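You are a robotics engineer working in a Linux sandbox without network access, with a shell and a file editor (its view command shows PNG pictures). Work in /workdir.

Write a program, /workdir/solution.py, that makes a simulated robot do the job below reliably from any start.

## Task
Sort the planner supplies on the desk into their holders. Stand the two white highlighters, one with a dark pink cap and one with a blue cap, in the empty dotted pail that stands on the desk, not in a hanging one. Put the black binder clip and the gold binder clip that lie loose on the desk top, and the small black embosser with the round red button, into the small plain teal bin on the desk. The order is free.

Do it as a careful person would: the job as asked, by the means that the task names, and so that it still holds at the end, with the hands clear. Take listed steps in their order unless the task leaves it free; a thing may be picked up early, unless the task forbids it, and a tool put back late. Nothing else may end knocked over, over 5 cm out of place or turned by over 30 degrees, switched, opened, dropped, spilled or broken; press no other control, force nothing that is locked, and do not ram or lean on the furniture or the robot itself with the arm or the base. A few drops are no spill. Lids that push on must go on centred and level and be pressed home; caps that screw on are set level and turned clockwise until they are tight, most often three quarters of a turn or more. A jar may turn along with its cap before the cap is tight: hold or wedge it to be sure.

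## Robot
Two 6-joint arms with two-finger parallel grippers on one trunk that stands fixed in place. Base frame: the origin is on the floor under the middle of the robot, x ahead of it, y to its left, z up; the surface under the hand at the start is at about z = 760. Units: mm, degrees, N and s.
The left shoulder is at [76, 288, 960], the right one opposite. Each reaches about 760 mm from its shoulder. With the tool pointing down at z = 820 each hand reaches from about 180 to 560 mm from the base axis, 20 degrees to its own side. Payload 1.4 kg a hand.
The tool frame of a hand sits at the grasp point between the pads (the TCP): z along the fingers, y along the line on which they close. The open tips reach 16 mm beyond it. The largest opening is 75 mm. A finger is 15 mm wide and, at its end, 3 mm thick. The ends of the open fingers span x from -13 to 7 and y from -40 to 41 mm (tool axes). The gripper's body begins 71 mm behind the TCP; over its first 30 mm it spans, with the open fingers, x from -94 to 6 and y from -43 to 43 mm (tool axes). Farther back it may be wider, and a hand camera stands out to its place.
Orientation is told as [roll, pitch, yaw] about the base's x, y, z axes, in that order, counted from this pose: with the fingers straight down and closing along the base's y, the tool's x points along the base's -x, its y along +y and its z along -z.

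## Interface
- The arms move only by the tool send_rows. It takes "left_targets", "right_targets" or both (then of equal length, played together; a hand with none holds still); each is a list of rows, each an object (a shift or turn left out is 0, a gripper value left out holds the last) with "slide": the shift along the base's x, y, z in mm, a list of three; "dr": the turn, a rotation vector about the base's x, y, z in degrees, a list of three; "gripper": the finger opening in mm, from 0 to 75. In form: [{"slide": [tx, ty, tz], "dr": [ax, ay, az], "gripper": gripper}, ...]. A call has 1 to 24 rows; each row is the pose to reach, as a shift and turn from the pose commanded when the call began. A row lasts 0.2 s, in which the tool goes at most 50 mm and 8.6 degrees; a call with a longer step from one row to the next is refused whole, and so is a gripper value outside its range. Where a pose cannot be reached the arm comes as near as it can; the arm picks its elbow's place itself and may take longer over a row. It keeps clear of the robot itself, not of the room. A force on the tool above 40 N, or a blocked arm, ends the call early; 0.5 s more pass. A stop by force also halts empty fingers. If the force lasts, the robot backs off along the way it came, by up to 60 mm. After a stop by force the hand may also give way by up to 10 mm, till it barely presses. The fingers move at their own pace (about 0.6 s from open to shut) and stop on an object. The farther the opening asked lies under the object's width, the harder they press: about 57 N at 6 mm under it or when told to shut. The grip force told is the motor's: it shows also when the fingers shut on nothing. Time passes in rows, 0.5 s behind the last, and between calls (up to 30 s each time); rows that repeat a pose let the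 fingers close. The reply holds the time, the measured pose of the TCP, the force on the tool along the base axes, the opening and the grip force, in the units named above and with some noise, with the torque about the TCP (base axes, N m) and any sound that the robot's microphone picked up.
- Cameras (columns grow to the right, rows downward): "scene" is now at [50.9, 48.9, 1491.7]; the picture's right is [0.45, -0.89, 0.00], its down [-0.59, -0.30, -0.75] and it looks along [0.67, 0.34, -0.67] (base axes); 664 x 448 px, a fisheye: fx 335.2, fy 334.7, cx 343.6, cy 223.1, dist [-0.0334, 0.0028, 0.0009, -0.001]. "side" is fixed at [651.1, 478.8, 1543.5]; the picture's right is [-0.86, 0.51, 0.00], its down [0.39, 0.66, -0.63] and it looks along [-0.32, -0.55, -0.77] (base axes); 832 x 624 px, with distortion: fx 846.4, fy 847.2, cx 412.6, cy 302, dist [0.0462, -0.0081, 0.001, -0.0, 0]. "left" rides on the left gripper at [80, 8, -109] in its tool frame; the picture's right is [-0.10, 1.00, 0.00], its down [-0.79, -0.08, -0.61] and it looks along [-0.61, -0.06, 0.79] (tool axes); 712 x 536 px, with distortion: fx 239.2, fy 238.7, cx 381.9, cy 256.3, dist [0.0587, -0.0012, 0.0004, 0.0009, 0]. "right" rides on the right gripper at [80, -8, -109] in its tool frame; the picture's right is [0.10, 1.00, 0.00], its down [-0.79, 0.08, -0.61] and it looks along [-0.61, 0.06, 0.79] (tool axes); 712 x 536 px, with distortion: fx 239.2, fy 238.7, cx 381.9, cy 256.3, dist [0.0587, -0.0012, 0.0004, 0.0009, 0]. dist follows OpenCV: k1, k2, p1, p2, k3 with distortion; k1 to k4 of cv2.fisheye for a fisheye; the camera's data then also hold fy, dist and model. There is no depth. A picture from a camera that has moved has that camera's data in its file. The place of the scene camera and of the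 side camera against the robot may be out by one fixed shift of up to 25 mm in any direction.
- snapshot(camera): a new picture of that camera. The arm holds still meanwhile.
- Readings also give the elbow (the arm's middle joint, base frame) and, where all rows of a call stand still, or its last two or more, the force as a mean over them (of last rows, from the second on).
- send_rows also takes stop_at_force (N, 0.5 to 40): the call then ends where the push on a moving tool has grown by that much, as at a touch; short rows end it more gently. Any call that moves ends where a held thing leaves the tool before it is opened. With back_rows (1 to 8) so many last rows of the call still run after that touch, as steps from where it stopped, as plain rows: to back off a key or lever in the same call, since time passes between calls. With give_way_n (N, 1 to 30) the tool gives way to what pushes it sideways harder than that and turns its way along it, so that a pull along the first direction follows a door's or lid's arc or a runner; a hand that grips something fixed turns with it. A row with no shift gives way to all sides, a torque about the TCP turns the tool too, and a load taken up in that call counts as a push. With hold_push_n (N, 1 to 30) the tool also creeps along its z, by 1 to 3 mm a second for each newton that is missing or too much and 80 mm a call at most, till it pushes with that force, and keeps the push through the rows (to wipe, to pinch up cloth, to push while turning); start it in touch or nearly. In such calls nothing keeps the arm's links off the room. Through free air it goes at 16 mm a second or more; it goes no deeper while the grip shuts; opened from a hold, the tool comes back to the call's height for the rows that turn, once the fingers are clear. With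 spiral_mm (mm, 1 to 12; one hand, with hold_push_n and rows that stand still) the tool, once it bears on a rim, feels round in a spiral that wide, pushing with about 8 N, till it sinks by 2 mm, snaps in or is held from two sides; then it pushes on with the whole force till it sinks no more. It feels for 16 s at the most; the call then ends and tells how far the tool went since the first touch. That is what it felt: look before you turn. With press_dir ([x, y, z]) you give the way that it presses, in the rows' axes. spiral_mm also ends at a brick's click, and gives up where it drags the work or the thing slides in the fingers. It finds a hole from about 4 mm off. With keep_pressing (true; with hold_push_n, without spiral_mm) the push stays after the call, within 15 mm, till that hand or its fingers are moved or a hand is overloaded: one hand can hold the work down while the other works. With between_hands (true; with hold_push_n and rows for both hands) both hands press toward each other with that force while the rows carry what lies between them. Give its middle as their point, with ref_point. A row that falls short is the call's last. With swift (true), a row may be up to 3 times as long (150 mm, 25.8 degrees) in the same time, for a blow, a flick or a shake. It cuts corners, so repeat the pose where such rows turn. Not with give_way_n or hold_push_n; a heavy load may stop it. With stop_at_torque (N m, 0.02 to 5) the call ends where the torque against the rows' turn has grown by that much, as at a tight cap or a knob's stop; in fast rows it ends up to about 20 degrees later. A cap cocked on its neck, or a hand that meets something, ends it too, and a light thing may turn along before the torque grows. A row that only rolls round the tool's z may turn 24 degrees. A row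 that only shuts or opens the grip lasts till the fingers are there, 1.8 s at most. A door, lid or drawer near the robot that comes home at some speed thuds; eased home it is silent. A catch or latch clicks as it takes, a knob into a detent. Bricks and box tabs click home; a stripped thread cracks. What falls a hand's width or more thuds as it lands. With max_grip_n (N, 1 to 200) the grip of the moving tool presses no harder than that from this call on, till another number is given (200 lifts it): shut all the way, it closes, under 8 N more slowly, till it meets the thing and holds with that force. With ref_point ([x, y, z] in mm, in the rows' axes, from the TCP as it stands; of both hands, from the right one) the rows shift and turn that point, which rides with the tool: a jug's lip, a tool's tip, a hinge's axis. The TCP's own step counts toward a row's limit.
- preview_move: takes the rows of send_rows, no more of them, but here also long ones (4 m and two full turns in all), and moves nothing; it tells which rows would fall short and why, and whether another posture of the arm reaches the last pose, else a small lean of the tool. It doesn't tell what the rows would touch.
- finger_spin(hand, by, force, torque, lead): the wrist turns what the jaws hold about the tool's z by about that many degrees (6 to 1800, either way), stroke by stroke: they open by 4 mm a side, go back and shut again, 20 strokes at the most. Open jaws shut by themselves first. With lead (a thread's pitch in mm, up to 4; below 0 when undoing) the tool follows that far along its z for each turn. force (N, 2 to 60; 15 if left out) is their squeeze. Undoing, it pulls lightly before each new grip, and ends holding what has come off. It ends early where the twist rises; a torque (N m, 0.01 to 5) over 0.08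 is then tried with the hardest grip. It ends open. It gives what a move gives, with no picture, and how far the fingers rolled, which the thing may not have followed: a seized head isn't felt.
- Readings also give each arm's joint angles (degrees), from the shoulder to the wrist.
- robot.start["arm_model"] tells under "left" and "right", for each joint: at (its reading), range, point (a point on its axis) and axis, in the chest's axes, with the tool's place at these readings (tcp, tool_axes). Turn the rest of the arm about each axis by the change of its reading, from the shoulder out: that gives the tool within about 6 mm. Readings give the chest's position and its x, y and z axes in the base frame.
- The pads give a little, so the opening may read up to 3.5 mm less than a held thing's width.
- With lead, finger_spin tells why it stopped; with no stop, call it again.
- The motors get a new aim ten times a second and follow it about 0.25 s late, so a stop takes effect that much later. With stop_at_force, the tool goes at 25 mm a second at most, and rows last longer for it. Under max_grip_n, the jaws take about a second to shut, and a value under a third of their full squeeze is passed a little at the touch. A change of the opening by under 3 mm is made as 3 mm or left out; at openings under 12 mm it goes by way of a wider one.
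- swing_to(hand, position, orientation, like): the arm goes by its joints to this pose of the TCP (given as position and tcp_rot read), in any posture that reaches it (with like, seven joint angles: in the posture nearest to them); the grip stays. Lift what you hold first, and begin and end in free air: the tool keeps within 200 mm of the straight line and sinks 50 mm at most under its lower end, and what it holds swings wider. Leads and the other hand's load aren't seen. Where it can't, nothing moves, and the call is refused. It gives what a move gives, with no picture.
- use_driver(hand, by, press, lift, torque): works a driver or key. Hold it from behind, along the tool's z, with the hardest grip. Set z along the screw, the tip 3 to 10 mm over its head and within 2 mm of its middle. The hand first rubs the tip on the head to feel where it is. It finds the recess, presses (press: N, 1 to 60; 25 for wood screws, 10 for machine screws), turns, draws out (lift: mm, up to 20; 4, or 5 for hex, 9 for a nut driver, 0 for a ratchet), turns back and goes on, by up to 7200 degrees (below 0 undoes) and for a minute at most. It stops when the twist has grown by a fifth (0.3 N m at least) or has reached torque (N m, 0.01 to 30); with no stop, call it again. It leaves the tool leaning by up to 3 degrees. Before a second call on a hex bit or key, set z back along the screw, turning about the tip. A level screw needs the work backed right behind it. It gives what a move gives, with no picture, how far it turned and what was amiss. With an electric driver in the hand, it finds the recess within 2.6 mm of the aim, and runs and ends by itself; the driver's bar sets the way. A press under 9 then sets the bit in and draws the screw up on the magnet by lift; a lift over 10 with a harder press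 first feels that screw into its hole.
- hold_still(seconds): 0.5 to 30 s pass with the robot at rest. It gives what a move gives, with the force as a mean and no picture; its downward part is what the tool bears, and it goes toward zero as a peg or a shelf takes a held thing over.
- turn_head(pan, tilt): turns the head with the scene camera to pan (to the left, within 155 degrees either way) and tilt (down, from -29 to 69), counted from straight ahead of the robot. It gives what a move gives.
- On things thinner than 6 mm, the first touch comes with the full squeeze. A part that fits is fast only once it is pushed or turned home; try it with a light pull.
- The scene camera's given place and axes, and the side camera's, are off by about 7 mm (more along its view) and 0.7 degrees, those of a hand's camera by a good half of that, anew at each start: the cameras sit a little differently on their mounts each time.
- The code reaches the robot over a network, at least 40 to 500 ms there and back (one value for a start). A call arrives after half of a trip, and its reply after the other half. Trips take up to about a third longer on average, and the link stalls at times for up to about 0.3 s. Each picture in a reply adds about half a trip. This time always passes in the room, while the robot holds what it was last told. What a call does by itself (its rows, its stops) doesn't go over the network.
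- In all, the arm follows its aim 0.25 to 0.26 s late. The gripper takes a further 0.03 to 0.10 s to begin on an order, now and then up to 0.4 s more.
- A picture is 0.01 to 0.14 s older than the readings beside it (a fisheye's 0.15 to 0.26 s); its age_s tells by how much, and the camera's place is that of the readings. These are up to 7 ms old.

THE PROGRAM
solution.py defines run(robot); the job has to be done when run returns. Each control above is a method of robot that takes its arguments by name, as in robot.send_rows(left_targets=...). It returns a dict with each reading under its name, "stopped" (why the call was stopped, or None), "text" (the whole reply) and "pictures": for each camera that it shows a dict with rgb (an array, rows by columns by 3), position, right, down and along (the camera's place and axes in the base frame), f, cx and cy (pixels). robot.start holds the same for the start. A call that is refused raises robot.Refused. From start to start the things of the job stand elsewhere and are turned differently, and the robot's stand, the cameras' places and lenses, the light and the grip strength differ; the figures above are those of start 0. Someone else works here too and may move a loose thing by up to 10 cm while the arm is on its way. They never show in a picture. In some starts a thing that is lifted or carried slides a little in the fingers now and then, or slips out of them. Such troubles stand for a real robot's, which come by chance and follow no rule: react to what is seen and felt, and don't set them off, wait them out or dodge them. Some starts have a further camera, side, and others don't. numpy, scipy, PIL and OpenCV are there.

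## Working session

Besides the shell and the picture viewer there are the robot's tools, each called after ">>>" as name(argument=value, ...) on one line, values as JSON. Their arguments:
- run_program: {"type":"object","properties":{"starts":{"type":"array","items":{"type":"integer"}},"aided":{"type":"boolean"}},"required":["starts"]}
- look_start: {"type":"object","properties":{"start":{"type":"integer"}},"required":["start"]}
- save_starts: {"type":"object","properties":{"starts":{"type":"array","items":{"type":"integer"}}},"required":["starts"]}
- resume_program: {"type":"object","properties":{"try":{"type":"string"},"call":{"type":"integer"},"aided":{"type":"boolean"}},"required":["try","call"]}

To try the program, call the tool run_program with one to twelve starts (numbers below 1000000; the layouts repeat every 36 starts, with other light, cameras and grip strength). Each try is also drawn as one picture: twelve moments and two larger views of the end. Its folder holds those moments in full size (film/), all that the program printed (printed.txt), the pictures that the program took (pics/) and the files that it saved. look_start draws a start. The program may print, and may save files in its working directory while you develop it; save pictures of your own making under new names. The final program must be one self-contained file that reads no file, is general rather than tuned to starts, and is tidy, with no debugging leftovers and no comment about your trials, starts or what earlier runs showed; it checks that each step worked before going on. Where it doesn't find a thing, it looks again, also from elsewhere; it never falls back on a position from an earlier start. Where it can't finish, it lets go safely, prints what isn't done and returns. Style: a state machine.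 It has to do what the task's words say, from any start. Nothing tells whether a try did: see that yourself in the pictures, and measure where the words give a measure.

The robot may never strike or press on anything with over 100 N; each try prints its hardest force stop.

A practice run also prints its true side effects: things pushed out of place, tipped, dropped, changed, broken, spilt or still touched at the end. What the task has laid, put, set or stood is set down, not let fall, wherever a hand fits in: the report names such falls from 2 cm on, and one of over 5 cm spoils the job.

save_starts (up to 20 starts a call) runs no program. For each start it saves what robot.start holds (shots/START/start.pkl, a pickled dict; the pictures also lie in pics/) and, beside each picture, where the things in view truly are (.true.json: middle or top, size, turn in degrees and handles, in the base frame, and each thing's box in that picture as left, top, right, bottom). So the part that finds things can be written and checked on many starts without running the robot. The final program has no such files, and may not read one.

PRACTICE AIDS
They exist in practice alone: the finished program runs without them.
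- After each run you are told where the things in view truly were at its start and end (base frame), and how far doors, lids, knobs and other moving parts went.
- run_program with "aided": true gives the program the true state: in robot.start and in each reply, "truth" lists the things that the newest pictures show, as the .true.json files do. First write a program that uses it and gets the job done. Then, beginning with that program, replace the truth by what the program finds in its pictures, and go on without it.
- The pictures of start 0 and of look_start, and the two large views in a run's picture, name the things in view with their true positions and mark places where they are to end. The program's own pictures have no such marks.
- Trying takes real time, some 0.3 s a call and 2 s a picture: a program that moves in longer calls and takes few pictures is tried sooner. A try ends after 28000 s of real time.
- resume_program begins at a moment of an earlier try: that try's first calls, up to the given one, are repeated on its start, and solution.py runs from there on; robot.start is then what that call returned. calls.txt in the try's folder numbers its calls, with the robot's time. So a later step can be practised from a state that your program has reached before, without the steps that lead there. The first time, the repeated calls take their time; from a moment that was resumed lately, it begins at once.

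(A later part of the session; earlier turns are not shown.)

```bash
cd /workdir && cat src/p5_plan.py
```

```text
# ---------------------------------------------------------------------------- planning

# A straight stroke of the tool from hover to end, with the widest finger gap that it needs.
Stroke = namedtuple("Stroke", "hover end gap")

# A plan is a choice of values for a Pickup or a SetDown, with the stroke and cost they give.
Plan = namedtuple("Plan", "cost stroke choices values")
COMFORTABLE, TOLERABLE = 5.0, 20.0
LET_GO = 9.0

# Joint motions that bend a way: swing the arm, and tilt the upper arm, forearm or hand alone.
DETOURS = np.array([[1, 0, 0, 0, 0, 0], [0, 1, -1, 0, 0, 0], [0, 0, 1, -1, 0, 0],
                    [0, 0, 0, 1, 0, 0]])


def crowding(room, wanted):
    """The cost of clearances: small while they are below wanted, steep once they near a touch."""
    return ramp(room, wanted, 0) ** 2 + excess(3, room)


def desk_room(rows):
    """The clearance of balls over the desk; small ones count as clear even when they touch it."""
    return (rows[..., 2] - 1.25 * rows[..., 3]).min(-1) - DESK_Z + 10


def strain(model, joints):
    """The cost of joints near or beyond the ends of their ranges."""
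    return crowding(3 - model.overreach(joints), 15)


def reach(model, tools):
    joints, short = model.joints_for(tools)
    return joints, strain(model, joints) + short


def pinch_width(shape, held):
    return np.ptp(carry(held, shape.parts[0].corners)[..., 1], axis=-1)


def swept(model, stroke, stations, *load):
    """The balls of arm, hand and load at stations along a stroke, and the cost of reaching it."""
    joints, cost = reach(model, np.array([stroke.hover, stroke.end]))
    hover, end = model.body(joints, hand_balls(stroke.gap), *load)
    return hover + np.multiply.outer(stations, end - hover), cost.max(0)


class Choices:
    """A family of strokes, given by ranges of values that rate() turns into strokes and costs."""

    ranges = ()

    def rate(self, values):
        raise NotImplementedError

    def plan(self, values):
        strokes, costs = self.rate(values[None])
        return Plan(costs[0], Stroke(*(item[0] for item in strokes)), self, values)

    def best(self, seed, leeway):
        """The best plan whose values differ from the seed by this share of the ranges at most."""
        low, high = np.array(self.ranges).T
        ranges = np.clip(seed + np.outer([-leeway, leeway], high - low), low, high).T
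        draws, rounds = (500, 16) if leeway > 0.5 else (100, 4)
        return self.plan(cheapest(lambda v: self.rate(v)[1], ranges, draws, rounds, [seed])[0])


class Pickup(Choices):
    """The ways for one arm to grip a thing, facing it from one side."""

    def __init__(self, world, model, thing, side):
        self.world, self.model, self.thing, self.side = world, model, thing, side
        pinch = thing.shape.pinch
        self.ranges = [(-pinch.play, pinch.play), (-25 * DEG, 65 * DEG), (-15 * DEG, 15 * DEG),
                       (-pinch.slide, pinch.slide), (pinch.beyond, 10), (-40 * DEG, 70 * DEG),
                       (10, 28)]

    def rate(self, values):
        skew, pitch, roll, slide, beyond, slant, slack = values.T
        shape, pose, pinch = self.thing.shape, self.thing.pose, self.thing.shape.pinch
        upright = turn(Z, bearing(pose[:3, 0]) + pinch.facing + self.side + skew) @ turn(X, roll)
        end = (shift(carry(pose, pinch.point + xyz(slide, 0, 0))) @ upright @ turn(Y, -pitch)
               @ DOWN @ shift(xyz(0, 0, -beyond)))
        gap = np.minimum(pinch_width(shape, inverse(end) @ pose) + slack, 75)
        rise = excess(DESK_Z + 0.5, bottom(carry_balls(end, hand_balls(gap)[:, :-len(PALM)])))
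        end = shift(xyz(0, 0, rise)) @ end
        stroke = Stroke(shift(75 * (upright @ turn(Y, -slant))[:, :3, 2]) @ end, end, gap)
        rows, cost = swept(self.model, stroke, [0, 0.4, 0.75, 1])
        room = clearances(rows, self.world.obstacles(self.thing))
        cost += crowding(room.min(1), 18).sum(0) + crowding(room[:, 0].min(0), 35)
        cost += crowding(desk_room(rows[-1]), 10) + (rise / 4) ** 2
        cost += 0.3 * np.sin(2 * skew) ** 2 + 0.15 * np.sin(skew) ** 2
        cost += ramp(slack, 28, 10) ** 2 + (beyond - pinch.beyond) / 15
        cost += 0.3 * pitch**2 + 4 * roll**2 + 0.2 * slant**2 + excess(slant, pitch + 10 * DEG)
        return stroke, cost


class SetDown(Choices):
    """The ways for one arm to set a thing down in a holder or, with none, on the desk."""

    def __init__(self, world, model, thing, holder):
        self.world, self.model, self.thing, self.holder = world, model, thing, holder
        if holder is None:
            lean, area, drop, sidestep, self.rise = 0, [(60, 260), (-380, 120)], (1, 1), 0, 60
        elif holder is world.pail:
            lean, area, drop, sidestep, self.rise = 22 * DEG, [(-32, 32)] * 2, (5, 10), 45, 135
        else:
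            lean = (28 if thing in world.clips else 7) * DEG
            area, drop, sidestep, self.rise = [(-35, 35)] * 2, (3, 40), 0, 90
        self.ranges = [(-np.pi, np.pi), (-lean, lean), (-lean, lean), *area, drop,
                       (-sidestep, sidestep), (-sidestep, sidestep)]

    def floor(self):
        return self.holder.pose @ shift(HOLDER_FLOOR * Z) if self.holder else self.world.desk

    def levelled(self, held):
        """The attitude of the tool, nearest to straight down, with the load the right way up."""
        up = held[..., :3, 2]
        if self.holder is self.world.pail:
            up = held[..., :3, 0] * np.where(inverse(held)[..., :1, 3] < 0, -1, 1)
        elif self.holder and self.thing in self.world.clips:
            up = -Z
        up = up @ DOWN[:3, :3]
        return turn(unit(np.cross(up, Z)), np.arccos(up[..., 2].clip(-1, 1))) @ DOWN

    def rate(self, values, held=None):
        held = self.thing.held if held is None else held
        heading, roll, pitch, x, y, drop, ahead, aside = values.T
        spot = carry(self.floor(), xyz(x, y, drop))
        facing = turn(Z, bearing(spot - self.model.foot) + heading)
        attitude = facing @ turn(X, roll) @ turn(Y, -pitch) @ self.levelled(held)
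        load = carry_balls(held, self.thing.shape.balls)
        hanging = carry_balls(attitude, load)
        end = shift(spot - xyz(*hanging[..., :2].mean(1).T, bottom(hanging))) @ attitude
        hover = shift(origin(facing @ shift(xyz(ahead, aside, self.rise)))) @ end
        stroke = Stroke(hover, end, pinch_width(self.thing.shape, held) + LET_GO + 0 * drop)
        rows, cost = swept(self.model, stroke, [0, 0.2, 0.35, 0.5, 0.64, 0.78, 0.9, 1], load)
        mates = self.world.contents(self.holder)
        room = clearances(rows, self.world.obstacles(self.thing, *mates))
        cost += crowding(room.min(1), 16 if self.holder else 60).sum(0)
        cost += 0.5 * crowding(room[:, 0].min(0), 30) + crowding(desk_room(rows[-1]), 10)
        cost += 0.3 * crowding(clearances(rows, solids_of(mates)).min(1), 6).sum(0).clip(0, 5)
        cost += 0.03 * heading**2 + 0.6 * (roll**2 + pitch**2) + (drop / 30) ** 2
        return stroke, cost + self.dislike(origin(end @ held), mates)

    def dislike(self, spots, mates):
        """Keeps one end of the bin free for the embosser, and a stop on the desk in easy reach."""
        if self.holder is None:
            return (length(spots[:, :2] - [360, 0.3 * self.model.foot[1]]) / 150) ** 2
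        if self.thing not in self.world.clips:
            return 0
        to_bin = inverse(self.floor())
        along = carry(to_bin, spots)[:, 0]
        end = sum((to_bin @ mate.pose)[0, 3] * (1 if mate in self.world.clips else -5)
                  for mate in mates)
        return (30 - (along * np.sign(end) if mates else abs(along))) / 60


def plan_errand(pickup, set_down):
    """The least cost of a grip and a set-down that go together, and the values for each."""
    count = len(pickup.ranges)

    def cost(values):
        stroke, total = pickup.rate(values[:, :count])
        return total + set_down.rate(values[:, count:], inverse(stroke.end) @ pickup.thing.pose)[1]

    values, least = cheapest(cost, pickup.ranges + set_down.ranges, 600, 22)
    return least, values[:count], values[count:]


def plan_view(world, model, riders, spot, stance):
    """Joints from which the hand camera sees a spot, as near to the stance as is safe.

    A stance is the hand's turn and tilt and the camera's distance from the spot."""
    obstacles, sight_line = world.obstacles(), np.linspace(0.25, 1, 14)[:, None]

    def pose(values):
        turned, tilted, far, ahead = values.T
        attitude = turn(Z, bearing(spot - model.foot) + turned) @ turn(Y, -tilted) @ DOWN
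        in_tool = origin(model.mount) + xyz(far * np.sin(ahead), 0, far * np.cos(ahead))
        return shift(spot) @ attitude @ shift(-in_tool)

    def cost(values):
        joints, total = reach(model, pose(values))
        rows = model.body(joints, *riders)
        room = np.minimum(clearances(rows, obstacles).min(0), desk_room(rows))
        rays = spot + sight_line * (origin(pose(values) @ model.mount) - spot)[:, None]
        blocked = clearances(np.pad(rays, [(0, 0), (0, 0), (0, 1)]), obstacles).min(0)
        off = (values - [*stance, -0.1]) / [1.5, 1, 200, 0.5]
        return total + 2 * crowding(room - 35, 35) + ramp(blocked, 20, 0) + (off**2).sum(1)

    ranges = [(-2, 2), (-20 * DEG, 80 * DEG), (190, 480), (-0.3, 0.05)]
    return model.joints_for(pose(cheapest(cost, ranges, 300, 6)[0][None])[0])[0]


def plan_way(world, model, riders, start, goal):
    """Joints along a smooth way from start to goal, and by how many mm it cuts into anything."""
    along = np.linspace(0, 1, 33)[:, None]
    along = along - 0.1 * np.sin(2 * np.pi * along)
    bulges = np.hstack([15 * along * (1 - along) ** 5, 16 * (along * (1 - along)) ** 2,
                        15 * along**5 * (1 - along)])
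    obstacles = world.obstacles()

    def way(values):
        return start + along * (goal - start) + bulges @ values.reshape(-1, 3, 4) @ DETOURS

    def room(rows):
        least = np.minimum(clearances(rows, obstacles).min(0), desk_room(rows) - 10)
        unavoidable = np.minimum(least[:, :1] + 200 * along.T, least[:, -1:] + 200 * (1 - along.T))
        return least + excess(20, unavoidable)

    def cost(values):
        joints = way(values)
        rows = model.body(joints, *riders)
        each = crowding(room(rows) - 8, 42) + 0.3 * strain(model, joints)
        if len(riders) > 1:
            load = carry(inverse(world.desk), rows[..., -len(riders[1]):, :3].mean(-2))
            each += 0.5 * ramp(edge_margin(load), 70, -70) + (excess(load[..., 2], 100) / 400) ** 2
        return each.mean(1) + 0.4 * each[:, 2:-2].max(1) + 0.3 * (values**2).sum(1)

    seeds = np.linspace(0, 1, 100)[:, None] * DICE.uniform(-0.4, 0.4, (100, 12))
    joints = way(cheapest(cost, [(-0.7, 0.7)] * 12, 0, 8, [seeds], enough=0.04)[0])
    return joints[0], excess(0, room(model.body(joints, *riders)).min())
```

```bash
cd /workdir && cat src/p6_job.py
```

```text
# ---------------------------------------------------------------------------- moving

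class Setback(Exception):
    """A step did not go as planned."""


class Arm:
    """One arm: its readings, what it holds, and moves in terms of the tool's true pose."""

    def __init__(self, robot, name, side):
        self.robot, self.name, self.reading = robot, name, robot.start
        self.commanded = self.read_pose()
        camera = told_pose(robot.start["pictures"][name])
        self.model = ArmModel(side, inverse(self.commanded) @ camera)
        self.load = None

    def read_pose(self):
        roll, pitch, yaw = np.radians(self.reading[f"{self.name}_tcp_rot"])
        place = shift(self.reading[f"{self.name}_position"])
        return place @ turn(Z, yaw) @ turn(Y, pitch) @ turn(X, roll) @ DOWN

    def joints(self):
        return self.model.solve(self.read_pose())[0]

    def lead(self):
        """How far the command is ahead of the soft joints."""
        return self.model.solve(self.commanded)[0] - self.joints()

    def tool(self):
        return self.model.true_chain(self.joints(), self.model.errors)[-1]

    def gap(self):
        return self.reading[f"{self.name}_finger_gap"]

    def holds(self):
        """Whether the load is still between the fingers."""
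        return self.load is not None and self.gap() > 5

    def riders(self):
        load = [carry_balls(self.load.held, self.load.shape.balls)] if self.load else []
        return [hand_balls(self.gap()), *load]

    def send(self, poses, gap=None, **options):
        rows = [{"slide": step[:3].tolist(), "dr": np.degrees(step[3:]).tolist()}
                for step in twist_between(self.commanded, poses)]
        if gap is not None:
            rows[0]["gripper"] = float(min(gap, 75))
        try:
            self.reading = self.robot.send_rows(**{f"{self.name}_targets": rows}, **options)
        except self.robot.Refused as refusal:
            raise Setback(f"a move was refused: {refusal}") from refusal
        self.commanded = poses[-1]
        TRACE("sent", None, self, len(rows))
        if self.reading["stopped"] or "out of reach" in self.reading["text"]:
            self.commanded = self.read_pose()
            raise Setback(self.reading["stopped"] or f"the {self.name} arm fell short")

    def follow(self, way, pace, gap=None):
        """Goes along a list of joints at up to pace mm a row, easing in and out of each call."""
        tools = self.model.chain(way)[-1]
        rows = np.r_[0, np.cumsum(apart(tools[:-1], tools[1:], pace, 7.5 * DEG) + 1e-6)]
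        calls = int(np.ceil(rows[-1] / 22))
        speeds = np.r_[0.3, 0.7, np.ones(int(excess(np.ceil(rows[-1] / calls), 2))), 0.7, 0.3]
        for call in range(calls):
            stations = (call + speeds.cumsum() / speeds.sum()) * rows[-1] / calls
            joints = np.array([np.interp(stations, rows, column) for column in way.T]).T
            self.send(self.model.chain(joints)[-1], gap)

    def glide(self, target, pace=12):
        """Moves the tool straight to a pose, with the command kept as far ahead as it is."""
        twists = np.linspace(0, 1, 12)[:, None] * twist_between(self.tool(), target)
        self.follow(self.model.joints_for(nudged(self.tool(), twists))[0] + self.lead(), pace)
        TRACE("glide", None, self, target)

    def settle(self, target, tolerance):
        for _ in range(3):
            if apart(self.tool(), target, tolerance, 3 * DEG) > 1:
                self.glide(target)

    def set_fingers(self, gap, **options):
        self.send(np.array([self.commanded] * 2), gap, **options)


# ---------------------------------------------------------------------------- the job

State = enum.Enum("State", "ORIENT CALIBRATE SURVEY CHOOSE SEARCH APPROACH GRIP LIFT CARRY LOWER "
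                           "RELEASE VERIFY RECOVER FINISH DONE")

HEAD_TILT = 58
CALIBRATION_STANCES = [(0, 10 * DEG, 380), (-70 * DEG, 15 * DEG, 300), (0, 60 * DEG, 330),
                       (70 * DEG, 15 * DEG, 300)]
LOOKING_STANCES = [(0, 0, 270), (70 * DEG, 20 * DEG, 270), (-70 * DEG, 20 * DEG, 270)]
MOST_TRIES, MOST_SETBACKS, MOST_STEPS = 7, 20, 300


class Job:
    """The state machine: each state is a method that does one step and names the next state."""

    def __init__(self, robot):
        self.robot, self.head = robot, HeadModel()
        self.arms = [Arm(robot, "left", 1), Arm(robot, "right", -1)]
        self.world = World([self.head] + [arm.model for arm in self.arms])
        self.supplies = [*self.world.clips, *self.world.pens, self.world.embosser]
        self.tries, self.searches, self.setbacks = Counter(), Counter(), 0
        self.views_to_take = [(arm, stance) for arm in self.arms for stance in CALIBRATION_STANCES]
        self.unconfirmed = set()
        self.arm, self.thing = self.arms[0], None
        self.plan = self.next_plan = self.way_out = None

    def run(self):
        state, steps = State.ORIENT, 0
        while state is not State.DONE:
            LOG("\n==", state.name, self.thing and self.thing.name, self.arm.name)
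            try:
                state = getattr(self, state.name.lower())()
            except Setback as setback:
                print(f"{state.name.lower()}: {setback}")
                self.setbacks += 1
                state = State.RECOVER
            steps += 1
            if state is not State.DONE and (self.setbacks > MOST_SETBACKS or steps > MOST_STEPS):
                state = State.FINISH

    # ------------------------------------------------------------------------ means

    def view_from(self, arm=None):
        """Takes a picture with an arm's camera or the head's, and notes what it shows in hand."""
        name, model = (arm.name, arm.model) if arm else ("scene", self.head)
        picture = Picture(self.robot.snapshot(camera=name)["pictures"][name], model)
        bodies = [each.model.body(each.joints(), hand_balls(each.gap())) for each in self.arms]
        view = self.world.open_view(picture, np.vstack(bodies))
        TRACE("view", None, self, view)
        if arm and arm.load:
            find_in_fingers(view, arm.load)
        elif arm and arm.gap() > 25:
            self.world.find_fingertips(picture, arm.gap())
        if self.arm.load:
            self.arm.load.pose = self.arm.tool() @ self.arm.load.held
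            view = view.without(self.arm.load.hulls())
        return view

    def look(self, arm=None):
        return self.world.observe(self.view_from(arm))

    def travel(self, arm, goal, gap=None):
        """Takes an arm through free air to these joints, once the other arm is out of the way."""
        if goal is not arm.model.parked:
            self.park(*(other for other in self.arms if other is not arm))
        riders = [hand_balls(max(arm.gap(), gap or 0)), *arm.riders()[1:]]
        for _ in range(3):
            way, cut = plan_way(self.world, arm.model, riders, arm.joints(), goal)
            if cut == 0:
                lead = np.outer(np.linspace(1, 0, len(way)), arm.lead())
                return arm.follow(way + lead, 28 if arm.load else 42, gap)
        raise Setback(f"no free way for the {arm.name} arm")

    def park(self, *arms):
        for arm in arms:
            if abs(arm.joints() - arm.model.parked).max() > 6 * DEG:
                self.travel(arm, arm.model.parked)

    def face(self, arm, spot, stance):
        self.travel(arm, plan_view(self.world, arm.model, [hand_balls(75)], spot, stance), 75)

    def nearest_arm(self, spot):
        return min(self.arms, key=lambda arm: length(spot - arm.model.foot))

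    def go_to_hover(self, gap=None):
        self.travel(self.arm, self.arm.model.joints_for(self.plan.stroke.hover)[0], gap)

    def aim(self, watched, leeway=0.0):
        """Looks at the watched thing and updates the plan; tells whether the plan still fits."""
        seen = self.look(self.arm).get(watched, True)
        if not seen and (leeway or seen is False):
            from_head = self.look()[watched]
            if not from_head and False in (seen, from_head):
                raise Setback(f"the {watched.name} is not where it was")
        old, choices = self.plan, self.plan.choices
        self.plan = choices.plan(old.values)
        if apart(self.plan.stroke.end, old.stroke.end, 20 if leeway else 12, 20 * DEG) > 1:
            return False
        if leeway:
            self.plan = choices.best(old.values, leeway)
        LOG(" cost", round(old.cost, 2), round(self.plan.cost, 2), self.plan.values)
        return self.plan.cost < max(old.cost + 4, 2 * COMFORTABLE)

    def close_in(self, watched):
        """Goes down the stroke in stages, aiming anew at each; backs out if the plan is void."""
        def station(share):
            hover, end, _ = self.plan.stroke
            return nudged(hover, share * twist_between(hover, end))

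        if self.aim(watched, leeway=0.06):
            self.arm.settle(station(0), 8)
            self.way_out = station(0)
            self.arm.glide(station(0.2))
            self.arm.glide(station(0.55))
            if self.aim(watched):
                self.arm.settle(station(0.55), 5)
                self.arm.glide(station(0.88))
                self.arm.settle(station(1), 1.6)
                if self.aim(watched):
                    self.arm.settle(station(1), 3)
                    return True
        self.back_out()
        return False

    def back_out(self):
        if self.way_out is not None:
            self.arm.glide(self.way_out, 16)
            self.way_out = None

    def best_errand(self, thing, holder):
        """The cheapest way to take a thing there: its cost, the arm, and the two plans."""
        errands = []
        for arm in self.arms:
            set_down = SetDown(self.world, arm.model, thing, holder)
            for side in (0, np.pi):
                pickup = Pickup(self.world, arm.model, thing, side)
                cost, first, second = plan_errand(pickup, set_down)
                errands.append((cost, arm, pickup.plan(first), Plan(cost, None, set_down, second)))
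        LOG(" errands", thing.name, holder and holder.name, [round(float(e[0]), 1) for e in errands])
        return min(errands, key=lambda errand: errand[0])

    # ------------------------------------------------------------------------ states

    def orient(self):
        """Parks the arms, finds the desk and turns the head to it."""
        self.park(*self.arms)
        for pan in (0, -35, 35):
            self.robot.turn_head(pan=pan, tilt=HEAD_TILT)
            view = self.view_from()
            self.world.find_desk(view)
            if self.world.desk is not None:
                facing = np.degrees(bearing(origin(self.world.desk @ shift([200, -120, 0]))))
                if abs(facing - pan) > 15:
                    self.robot.turn_head(pan=float(facing), tilt=HEAD_TILT)
                    view = self.view_from()
                self.world.observe(view)
                return State.CALIBRATE
        print("The desk was not found.")
        return State.FINISH

    def calibrate(self):
        """Looks at the things from several postures of each arm, which shows the arms' errors."""
        if not self.views_to_take:
            return State.SURVEY
        arm, stance = self.views_to_take.pop(0)
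        spot = origin(self.world.desk @ shift([170, -130 + 0.25 * arm.model.foot[1], 0]))
        self.face(arm, spot, stance)
        self.look(arm)
        return State.CALIBRATE

    def survey(self):
        """Looks over the whole desk with the arms out of the way."""
        self.park(*self.arms)
        view = self.view_from()
        for thing, seen in self.world.observe(view).items():
            if seen is False and thing not in self.world.bystanders:
                thing.place = Place.UNKNOWN
        self.world.find_desk(view)
        return State.CHOOSE

    def choose(self):
        """Picks the next thing and plans its errand, if need be with a stop on the desk."""
        due = [thing for thing in self.supplies
               if thing.place is not Place.HOLDER and self.tries[thing] < MOST_TRIES]
        for thing in [self.world.bin, self.world.pail, *due]:
            if thing.place is Place.UNKNOWN and self.searches[thing] < 2:
                self.thing = thing
                return State.SEARCH
        errands = []
        for thing in due:
            if thing.place is thing.holder.place is Place.DESK:
                errands.append(self.best_errand(thing, thing.holder))
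                if errands[-1][0] > COMFORTABLE:
                    cost, *rest = self.best_errand(thing, None)
                    errands.append((cost + 2.5, *rest))
                if errands[-1][0] < COMFORTABLE:
                    break
        errands = [errand for errand in errands if errand[0] < TOLERABLE]
        if not errands:
            return State.FINISH
        _, self.arm, self.plan, self.next_plan = min(errands, key=lambda errand: errand[0])
        self.thing = self.plan.choices.thing
        self.tries[self.thing] += 1
        return State.APPROACH

    def search(self):
        """Looks for a missing thing from close by, first where it was last and in its holder."""
        thing = self.thing
        spots = carry(self.world.desk, grid([90, 300], [-380, -130, 120], 0))
        if self.tries[thing]:
            spots = [xyz(*origin(thing.pose)[:2], DESK_Z), origin(thing.holder.pose), *spots]
        self.searches[thing] += 1
        for spot in spots:
            arm = self.nearest_arm(spot)
            self.face(arm, spot, LOOKING_STANCES[self.searches[thing] - 1])
            view = self.view_from(arm)
            if (self.world.observe(view)[thing]
                    or self.tries[thing] and self.world.find_in_holder(view, thing, RECOGNISED)):
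                self.searches[thing] = 0
                break
        return State.CHOOSE

    def approach(self):
        self.go_to_hover(self.plan.stroke.gap)
        return State.GRIP if self.close_in(self.thing) else State.CHOOSE

    def grip(self):
        arm, thing = self.arm, self.thing
        arm.set_fingers(0, max_grip_n=thing.shape.pinch.force)
        held = inverse(arm.tool()) @ thing.pose
        if not 0.55 < arm.gap() / pinch_width(thing.shape, held) < 1.4:
            raise Setback(f"the fingers missed the {thing.name}")
        thing.held = shift(-carry(held, thing.shape.pinch.point[None])[0, 1] * Y) @ held
        arm.load, thing.place = thing, Place.HAND
        return State.LIFT

    def lift(self):
        self.back_out()
        self.look(self.arm)
        if not self.arm.holds():
            raise Setback(f"the {self.thing.name} did not come along")
        return State.CARRY

    def carry(self):
        """Plans the set-down for the way the thing really sits in the fingers, and goes there."""
        self.plan = self.next_plan = self.next_plan.choices.best(self.next_plan.values, 1)
        if self.plan.cost > COMFORTABLE or self.tries[self.thing] > MOST_TRIES:
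            on_desk = SetDown(self.world, self.arm.model, self.thing, None)
            self.plan = on_desk.best(np.mean(on_desk.ranges, 1), 1)
        LOG(" cost", round(self.plan.cost, 2), self.plan.values)
        self.go_to_hover()
        return State.LOWER

    def lower(self):
        if self.close_in(self.plan.choices.holder):
            return State.RELEASE
        self.tries[self.thing] += 0.5
        return State.CARRY

    def release(self):
        arm, thing = self.arm, self.thing
        if not arm.holds():
            raise Setback(f"the {thing.name} has left the fingers")
        self.world.let_go(thing, arm.tool() @ thing.held, self.plan.choices.holder)
        arm.load = None
        arm.set_fingers(arm.gap() + LET_GO)
        self.back_out()
        return State.VERIFY if thing.place is Place.HOLDER else State.SURVEY

    def verify(self):
        """Looks for the thing in its holder, and if it does not show there, on the desk."""
        arm, thing = self.arm, self.thing
        self.unconfirmed.discard(thing)
        for stance in LOOKING_STANCES:
            self.face(arm, origin(thing.pose), stance)
            view = self.view_from(arm)
            self.world.observe(view)
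            if self.world.find_in_holder(view, thing, CONFIRMED):
                return State.SURVEY
        self.park(arm)
        view = self.view_from()
        if not (self.world.find_in_holder(view, thing, CONFIRMED) or self.world.locate(view, thing)):
            self.unconfirmed.add(thing)
        return State.SURVEY

    def recover(self):
        """Gets the hand clear after a setback, and goes on with or without its load."""
        arm = self.arm
        if arm.load and not arm.holds():
            arm.load.place, arm.load.pose = Place.UNKNOWN, arm.tool() @ arm.load.held
            arm.load = None
        if arm.load is None and self.way_out is not None:
            arm.set_fingers(self.plan.stroke.gap)
        try:
            self.back_out()
        finally:
            self.way_out = None
        if arm.load:
            self.look()
            self.tries[arm.load] += 1
            return State.CARRY
        return State.ORIENT if self.world.desk is None else State.CALIBRATE

    def finish(self):
        """Leaves the hands empty and clear, and tells what is not done."""
        try:
            if self.arm.holds():
                self.back_out()
                on_desk = SetDown(self.world, self.arm.model, self.arm.load, None)
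                self.plan = on_desk.best(np.mean(on_desk.ranges, 1), 1)
                self.go_to_hover()
                self.way_out = self.plan.stroke.hover
                self.arm.settle(self.plan.stroke.end, 3)
                self.release()
            self.back_out()
            self.park(*self.arms)
        except Setback as setback:
            print(f"The hands could not be cleared: {setback}")
        for thing in self.supplies:
            if thing.place is not Place.HOLDER:
                print(f"Not done: the {thing.name} is not in the {thing.holder.name}.")
            elif thing in self.unconfirmed or thing.holder.place is not Place.DESK:
                print(f"The {thing.name} was put in the {thing.holder.name}, but is not seen there.")
            else:
                print(f"Done: the {thing.name} is in the {thing.holder.name}.")
        return State.DONE


def run(robot):
    Job(robot).run()
```

```bash
cd /workdir && cat devtail.py dev.py build.py; ls runs/008_start16; cat runs/008_start16/printed.txt; wc runs/008_start16/dev.txt
```

```text
# ---- development recorder
import pickle as _pk, time as _tm, traceback as _tb, builtins as _bi
np.set_printoptions(precision=1, suppress=True, linewidth=200)
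_OUT, _CALLS, _SNAP, _PEND = [], [], [], []
def LOG(*a): _OUT.append(' '.join(np.array2string(x,precision=2) if isinstance(x,np.ndarray) else str(x) for x in a))
def print(*a): _bi.print(*a); LOG('\n!!', *a)
def _flush():
    if _PEND:
        j, v, before, bodies, k = _PEND.pop(); _SNAP.append(dict(k=k, before=before, after=_state(j), bodies=bodies, camera=v.picture.camera()))
def _state(j):
    w = j.world
    return _pk.loads(_pk.dumps(dict(errors=[x.errors for x in w.models], cov=w.covariance, desk=w.desk, colours=[w.desk_colours.get(x) for x in w.models], gaps=[a.gap() for a in j.arms],
        things=[(t.place.name, t.pose, t.held, t.turn_votes) for t in w.things])))
def TRACE(k, t, *a):
    out = _OUT.append; n = t.name[:5].strip() if t else 'tips'
    if k == 'score': out(f' {n} {a[0].score:.2f}' + (f'/{a[1].score:.2f}' if a[1].pose is not None else ''))
    if k == 'chi' and a[0] > 12: out(f'({a[0]:.0f})')
    if k == 'inside': out(f' inside:{n} {a[0].score:.2f}')
    if k == 'held': out(f' held:{n} {a[1]:.2f}>{a[0].score:.2f} {twist_between(t.held, a[0].pose) / [1, 1, 1, DEG, DEG, DEG]}')
    if k == 'view':
        j = a[0]; out(f'\n  pic {len(_CALLS)} {_CALLS[-1][1]["camera"]}:')
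        _PEND.append((j, a[1], _state(j), np.vstack([e.model.body(e.joints(), hand_balls(e.gap())) for e in j.arms]), len(_CALLS) - 1))
    if k == 'sent':
        r = a[0]; out(f'\n    {len(_CALLS)} {r.name[0]} t{r.reading["time"]:.0f} n{a[1]} at{origin(r.tool())} lag{origin(r.read_pose()) - origin(r.commanded)} F{np.round(r.reading[r.name + "_wrist_force"]).astype(int)} g{r.gap()}')
        extra = [f'{x}: {y}' for x, y in r.reading.items() if not x.startswith(('left_', 'right_', 'chest', 'head', 'time', 'text', 'pictures', 'truth')) and 'allow' not in x and y]
        if extra: out(' ## ' + '; '.join(extra))
    if k == 'glide': out(f' err{origin(a[0].tool()) - origin(a[1])}')
class _Rec:
    def __init__(s, r): s.r, s.start, s.Refused = r, r.start, r.Refused
    def __getattr__(s, name):
        def f(**kw):
            _flush(); rep = getattr(s.r, name)(**kw)
            _CALLS.append((name, kw, {k: ({c: {x: y for x, y in p.items() if x != 'rgb'} for c, p in v.items()} if k == 'pictures' else v) for k, v in rep.items()})); return rep
        return f
def run(robot):
    t0, c0 = _tm.time(), _tm.process_time()
    try: Job(_Rec(robot)).run()
    except Exception: print(_tb.format_exc()[-900:])
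    finally:
        _flush(); print(f'real {_tm.time() - t0:.0f} cpu {_tm.process_time() - c0:.0f} calls {len(_CALLS)} pics {len(_SNAP)}')
        open('dev.txt', 'w').write(''.join(_OUT) + '\n')
        st = dict(robot.start); st['pictures'] = {c: {x: y for x, y in p.items() if x != 'rgb'} for c, p in st['pictures'].items()}
        _pk.dump((st, _CALLS, _SNAP), open('dev.pkl', 'wb'))
import glob,pickle,time,types,sys,numpy as np,cv2
np.set_printoptions(precision=1,suppress=True,linewidth=200)
def load(log=None):
    m=types.ModuleType('sol');m.TRACE=lambda *a:None;m.LOG=log or (lambda *a:None);sys.modules['sol']=m
    for f in sorted(glob.glob('/workdir/src/p*.py')): exec(compile(open(f).read(),f,'exec'),m.__dict__)
    return m
def readpose(m,r,h):
    P=m.shift(r[h+'_position']);P[:3,:3]=m.Rotation.from_euler('xyz',r[h+'_tcp_rot'],degrees=True).as_matrix()@np.diag([-1.,1,-1]);return P
def setup(m,start):
    M={'scene':m.HeadModel()}
    for h,s in(('left',1),('right',-1)): M[h]=m.ArmModel(s,m.inverse(readpose(m,start,h))@m.told_pose(start['pictures'][h]))
    return M,m.World(list(M.values()))
def bodies(m,M,r): return np.vstack([M[h].body(M[h].solve(readpose(m,r,h))[0],m.hand_balls(r[h+'_finger_gap'])) for h in('left','right')])
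def draw(m,W,view,s=2,extra=(),mask=True):
    im=cv2.resize((255*(view.picture.data['rgb']/255)**.7).astype(np.uint8)[...,::-1],None,fx=s,fy=s,interpolation=cv2.INTER_CUBIC)
    px=lambda q:((q+.5)*s*8-4).round().astype(np.int32)
    if mask: cv2.drawContours(im,cv2.findContours(cv2.resize((view.mask<1).astype(np.uint8),None,fx=s,fy=s),cv2.RETR_LIST,1)[0],-1,(255,120,0),1)
    for sh,P,c in [(t.shape,t.pose,(0,255,255)) for t in W.things if t.place!=m.Place.UNKNOWN]+[(a,b,(255,0,255)) for a,b in extra]:
        for p in sh.parts: cv2.polylines(im,[px(view.outline(p,P[None],90,90)[1][0])],True,c,1,cv2.LINE_AA,3)
    if W.desk is not None: cv2.polylines(im,[px(view.project(m.carry(W.desk,np.vstack([np.linspace(a,b,20) for a,b in zip(m.DESK_EDGE,m.DESK_EDGE[1:])]))))],False,(0,0,255),1,cv2.LINE_AA,3)
    if W.pail.place==m.Place.DESK:
        for q in px(view.project(m.carry(W.pail.pose,m.HANDLE.points(np.linspace(0,np.pi,11))))): cv2.circle(im,tuple(int(a) for a in q),8,(0,0,255),-1,cv2.LINE_AA,3)
    return im
def tile(L,cols,out):
    h=max(i.shape[0] for i in L);w=max(i.shape[1] for i in L);o=np.zeros((-(-len(L)//cols)*h,cols*w,3),np.uint8)
    for k,i in enumerate(L): o[k//cols*h:k//cols*h+i.shape[0],k%cols*w:k%cols*w+i.shape[1]]=i
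    cv2.imwrite(out,o)
KEY={'tape':'washi tape','bin':'mini bin','pail':'dotted pail','plant':'artificial succulent','embosser':'flower embosser','highlighter':'highlighter','clip':'binder clip'}
def err(t,T):
    c=[u for u in T if u['name']==KEY[t.name.split()[-1]]]
    if not c: return np.full(3,np.nan)
    t=types.SimpleNamespace(name=t.name,pose=t.pose.copy())
    if 'clip' in t.name: t.pose[:3,3]-=7*t.pose[:3,1]
    u=min(c,key=lambda u:np.hypot(*(t.pose[:2,3]-u['centre'][:2])));per=180 if t.name in('bin','pail') else 360
    return np.r_[t.pose[:2,3]-u['centre'][:2],(np.degrees(np.arctan2(t.pose[1,0],t.pose[0,0]))-u['yaw']+per/2)%per-per/2]

def tracer(out):
    def T(k,t,*a):
        n=t.name.replace(' highlighter','').replace(' clip','')[:5] if t else 'tips'
        if k=='score': out(f' {n} {a[0].score:.2f}'+(f'/{a[1].score:.2f}' if a[1].pose is not None else ''))
        if k=='chi': out(f'({a[0]:.0f})')
        if k=='handle': out(f'[{n[0]}{a[0].argmax()*3%180} {a[0].max():.2f}]')
        if k in('inside','held'): out(f' {k}:{n} {a[0].score:.2f}')
    return T
def top(m,W,rows=(),label='',s=.9):
    im=np.full((int(620*s),int(700*s),3),255,np.uint8);px=lambda p:(int((380-p[1])*s),int((780-p[0])*s))
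    g=m.grid(780-np.arange(im.shape[0])/s,380-np.arange(im.shape[1])/s,0).reshape(im.shape[1],im.shape[0],3).transpose(1,0,2)
    im[m.edge_margin(m.carry(m.inverse(W.desk),g))<0]=235
    for z,c in((766,200),(815,160),(868,110),(900,70),(922,30)):
        for P,so in W.fixtures()+m.solids_of(W.on_desk()): im[so.distance(m.carry(m.inverse(P),g+[0,0,z]))<.5]=c
    for R,c in zip(rows,((0,0,255),(255,0,0),(0,160,0))):
        for r in R[6:]: cv2.circle(im,px(r),int(r[3]*s),c,1)
    cv2.putText(im,label,(5,im.shape[0]-10),0,.6,(0,0,200),2);return im
import glob,re,sys
s=''.join(open(f).read() for f in sorted(glob.glob('/workdir/src/p*.py')))
if sys.argv[1:]==['final']: s=re.sub(r'(?m)^ *(TRACE|LOG)\(.*\n','',s)
else: s+=open('/workdir/devtail.py').read()
compile(s,'solution.py','exec');open('/workdir/solution.py','w').write(s);print(s.count('\n'),'lines')
calls.txt
dev.pkl
dev.txt
film
film.png
pics
printed.txt
solution.py
grip: the fingers missed the pink highlighter
grip: the fingers missed the pink highlighter
grip: the fingers missed the pink highlighter
grip: the fingers missed the pink highlighter
grip: the fingers missed the pink highlighter
grip: the fingers missed the pink highlighter
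grip: the fingers missed the pink highlighter
lower: stopped in row 5 (right hand): the force on the tool passed its limit at 40 N (the readings are from after the stop); the commanded pose is now the measured one
Done: the gold clip is in the bin.
Done: the black clip is in the bin.
The blue highlighter was put in the pail, but is not seen there.
Not done: the pink highlighter is not in the pail.
Done: the embosser is in the bin.
real 901 cpu 74 calls 363 pics 116
  497  7766 42198 runs/008_start16/dev.txt
```

```bash
cd /workdir && grep -n "^==" runs/008_start16/dev.txt | awk '{printf "%s | ", $0} END {print ""}' | cut -c1-5000
```

```text
2:== ORIENT None left | 6:== CALIBRATE None left | 9:== CALIBRATE None left | 12:== CALIBRATE None left | 15:== CALIBRATE None left | 18:== CALIBRATE None left | 22:== CALIBRATE None left | 25:== CALIBRATE None left | 28:== CALIBRATE None left | 31:== CALIBRATE None left | 32:== SURVEY None left | 35:== CHOOSE None left errands gold clip bin [3.3, 0.6, 24.7, 7.0] | 36:== APPROACH gold clip left | 45:== GRIP gold clip left | 47:== LIFT gold clip left | 50:== CARRY gold clip left cost 0.55 [-0.33  0.15  0.2   9.37  6.57  8.59  0.    0.  ] | 52:== LOWER gold clip left | 62:== RELEASE gold clip left | 65:== VERIFY gold clip left | 68:== SURVEY gold clip left | 71:== CHOOSE gold clip left errands black clip bin [2.1, 2.1, 8.0, 24.8] | 72:== APPROACH black clip left | 85:== GRIP black clip left | 87:== LIFT black clip left | 90:== CARRY black clip left cost 1.07 [  1.25   0.01   0.34 -15.96  -2.01  15.42   0.     0.  ] | 92:== LOWER black clip left | 106:== RELEASE black clip left | 109:== VERIFY black clip left | 112:== SURVEY black clip left | 115:== CHOOSE black clip left errands blue highlighter pail [3.9, 39.0, 1.0, 1.7] | 116:== APPROACH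 blue highlighter right | 124:== CHOOSE blue highlighter right errands blue highlighter pail [35.7, 0.5, 0.2, 0.1] | 125:== APPROACH blue highlighter right | 135:== GRIP blue highlighter right | 137:== LIFT blue highlighter right | 140:== CARRY blue highlighter right cost 0.16 [ -0.96   0.21  -0.21   5.42 -14.01   7.62   5.12 -29.49] | 142:== LOWER blue highlighter right | 149:== CARRY blue highlighter right cost 0.06 [   0.87    0.      0.     60.   -233.79    1.      0.      0.  ] | 151:== LOWER blue highlighter right | 166:== RELEASE blue highlighter right | 169:== SURVEY blue highlighter right | 172:== CHOOSE blue highlighter right errands blue highlighter pail [0.1, 0.4, 0.7, 32.9] | 173:== APPROACH blue highlighter left | 184:== GRIP blue highlighter left | 186:== LIFT blue highlighter left | 189:== CARRY blue highlighter left cost 0.29 [  0.15   0.09   0.02   1.47 -24.52   9.52  -9.93 -12.8 ] | 191:== LOWER blue highlighter left | 199:== CARRY blue highlighter left cost 0.85 [  0.22   0.05   0.09  -2.09 -24.32  10.   -18.   -18.5 ] | 201:== LOWER blue highlighter left | 209:== CARRY blue highlighter left cost 1.32 [  0.24   0.01   0.29  -8.   -28.06   9.27 -26.96  -9.9 ] | 211:== LOWER blue highlighter left | 229:== RELEASE blue highlighter left | 232:== VERIFY blue highlighter left | 242:== SURVEY blue highlighter left | 244:== CHOOSE blue highlighter left errands pink highlighter pail [5.2, 2.3, 51.0, 5.3] | 245:== APPROACH pink highlighter left | 255:== GRIP pink highlighter left | 258:== RECOVER pink highlighter left | 261:== CALIBRATE pink highlighter left | 262:== SURVEY pink highlighter left | 265:== CHOOSE pink highlighter left errands pink highlighter pail [6.0, 1.8, 51.4, 6.2] | 266:== APPROACH pink highlighter left | 277:== GRIP pink highlighter left |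 280:== RECOVER pink highlighter left | 283:== CALIBRATE pink highlighter left | 284:== SURVEY pink highlighter left | 287:== CHOOSE pink highlighter left errands pink highlighter pail [5.1, 0.9, 52.7, 6.9] | 288:== APPROACH pink highlighter left | 298:== GRIP pink highlighter left | 301:== RECOVER pink highlighter left | 304:== CALIBRATE pink highlighter left | 305:== SURVEY pink highlighter left | 308:== CHOOSE pink highlighter left errands pink highlighter pail [4.6, 1.3, 53.0, 8.1] | 309:== APPROACH pink highlighter left | 319:== GRIP pink highlighter left | 322:== RECOVER pink highlighter left | 325:== CALIBRATE pink highlighter left | 326:== SURVEY pink highlighter left | 329:== CHOOSE pink highlighter left errands pink highlighter pail [6.4, 0.8, 51.6, 6.9] | 330:== APPROACH pink highlighter left | 341:== GRIP pink highlighter left | 344:== RECOVER pink highlighter left | 347:== CALIBRATE pink highlighter left | 348:== SURVEY pink highlighter left | 351:== CHOOSE pink highlighter left errands pink highlighter pail [6.4, 0.9, 52.2, 7.1] | 352:== APPROACH pink highlighter left | 364:== GRIP pink highlighter left | 367:== RECOVER pink highlighter left | 370:== CALIBRATE pink highlighter left | 371:== SURVEY pink highlighter left | 374:== CHOOSE pink highlighter left errands pink highlighter pail [6.8, 1.0, 51.6, 6.0] | 375:== APPROACH pink highlighter left | 387:== GRIP pink highlighter left | 390:== RECOVER pink highlighter left | 393:== CALIBRATE pink highlighter left | 394:== SURVEY pink highlighter left | 397:== CHOOSE pink highlighter left errands embosser bin [2.3, 2.2, 2.2, 2.0] | 398:== APPROACH embosser right | 412:== GRIP embosser right | 414:== LIFT embosser right | 417:== CARRY embosser right cost 1.5 [  0.27   0.12  -0.01 -12.97   0.13  33.37   0.     0.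  ] | 419:== LOWER embosser right | 430:== CARRY embosser right cost 1.63 [  0.28   0.1   -0.08 -13.63   1.46  34.49   0.     0.  ] | 432:== LOWER embosser right | 434:== CARRY embosser right cost 1.37 [  0.23   0.06   0.12 -13.15   0.19  31.7 
```

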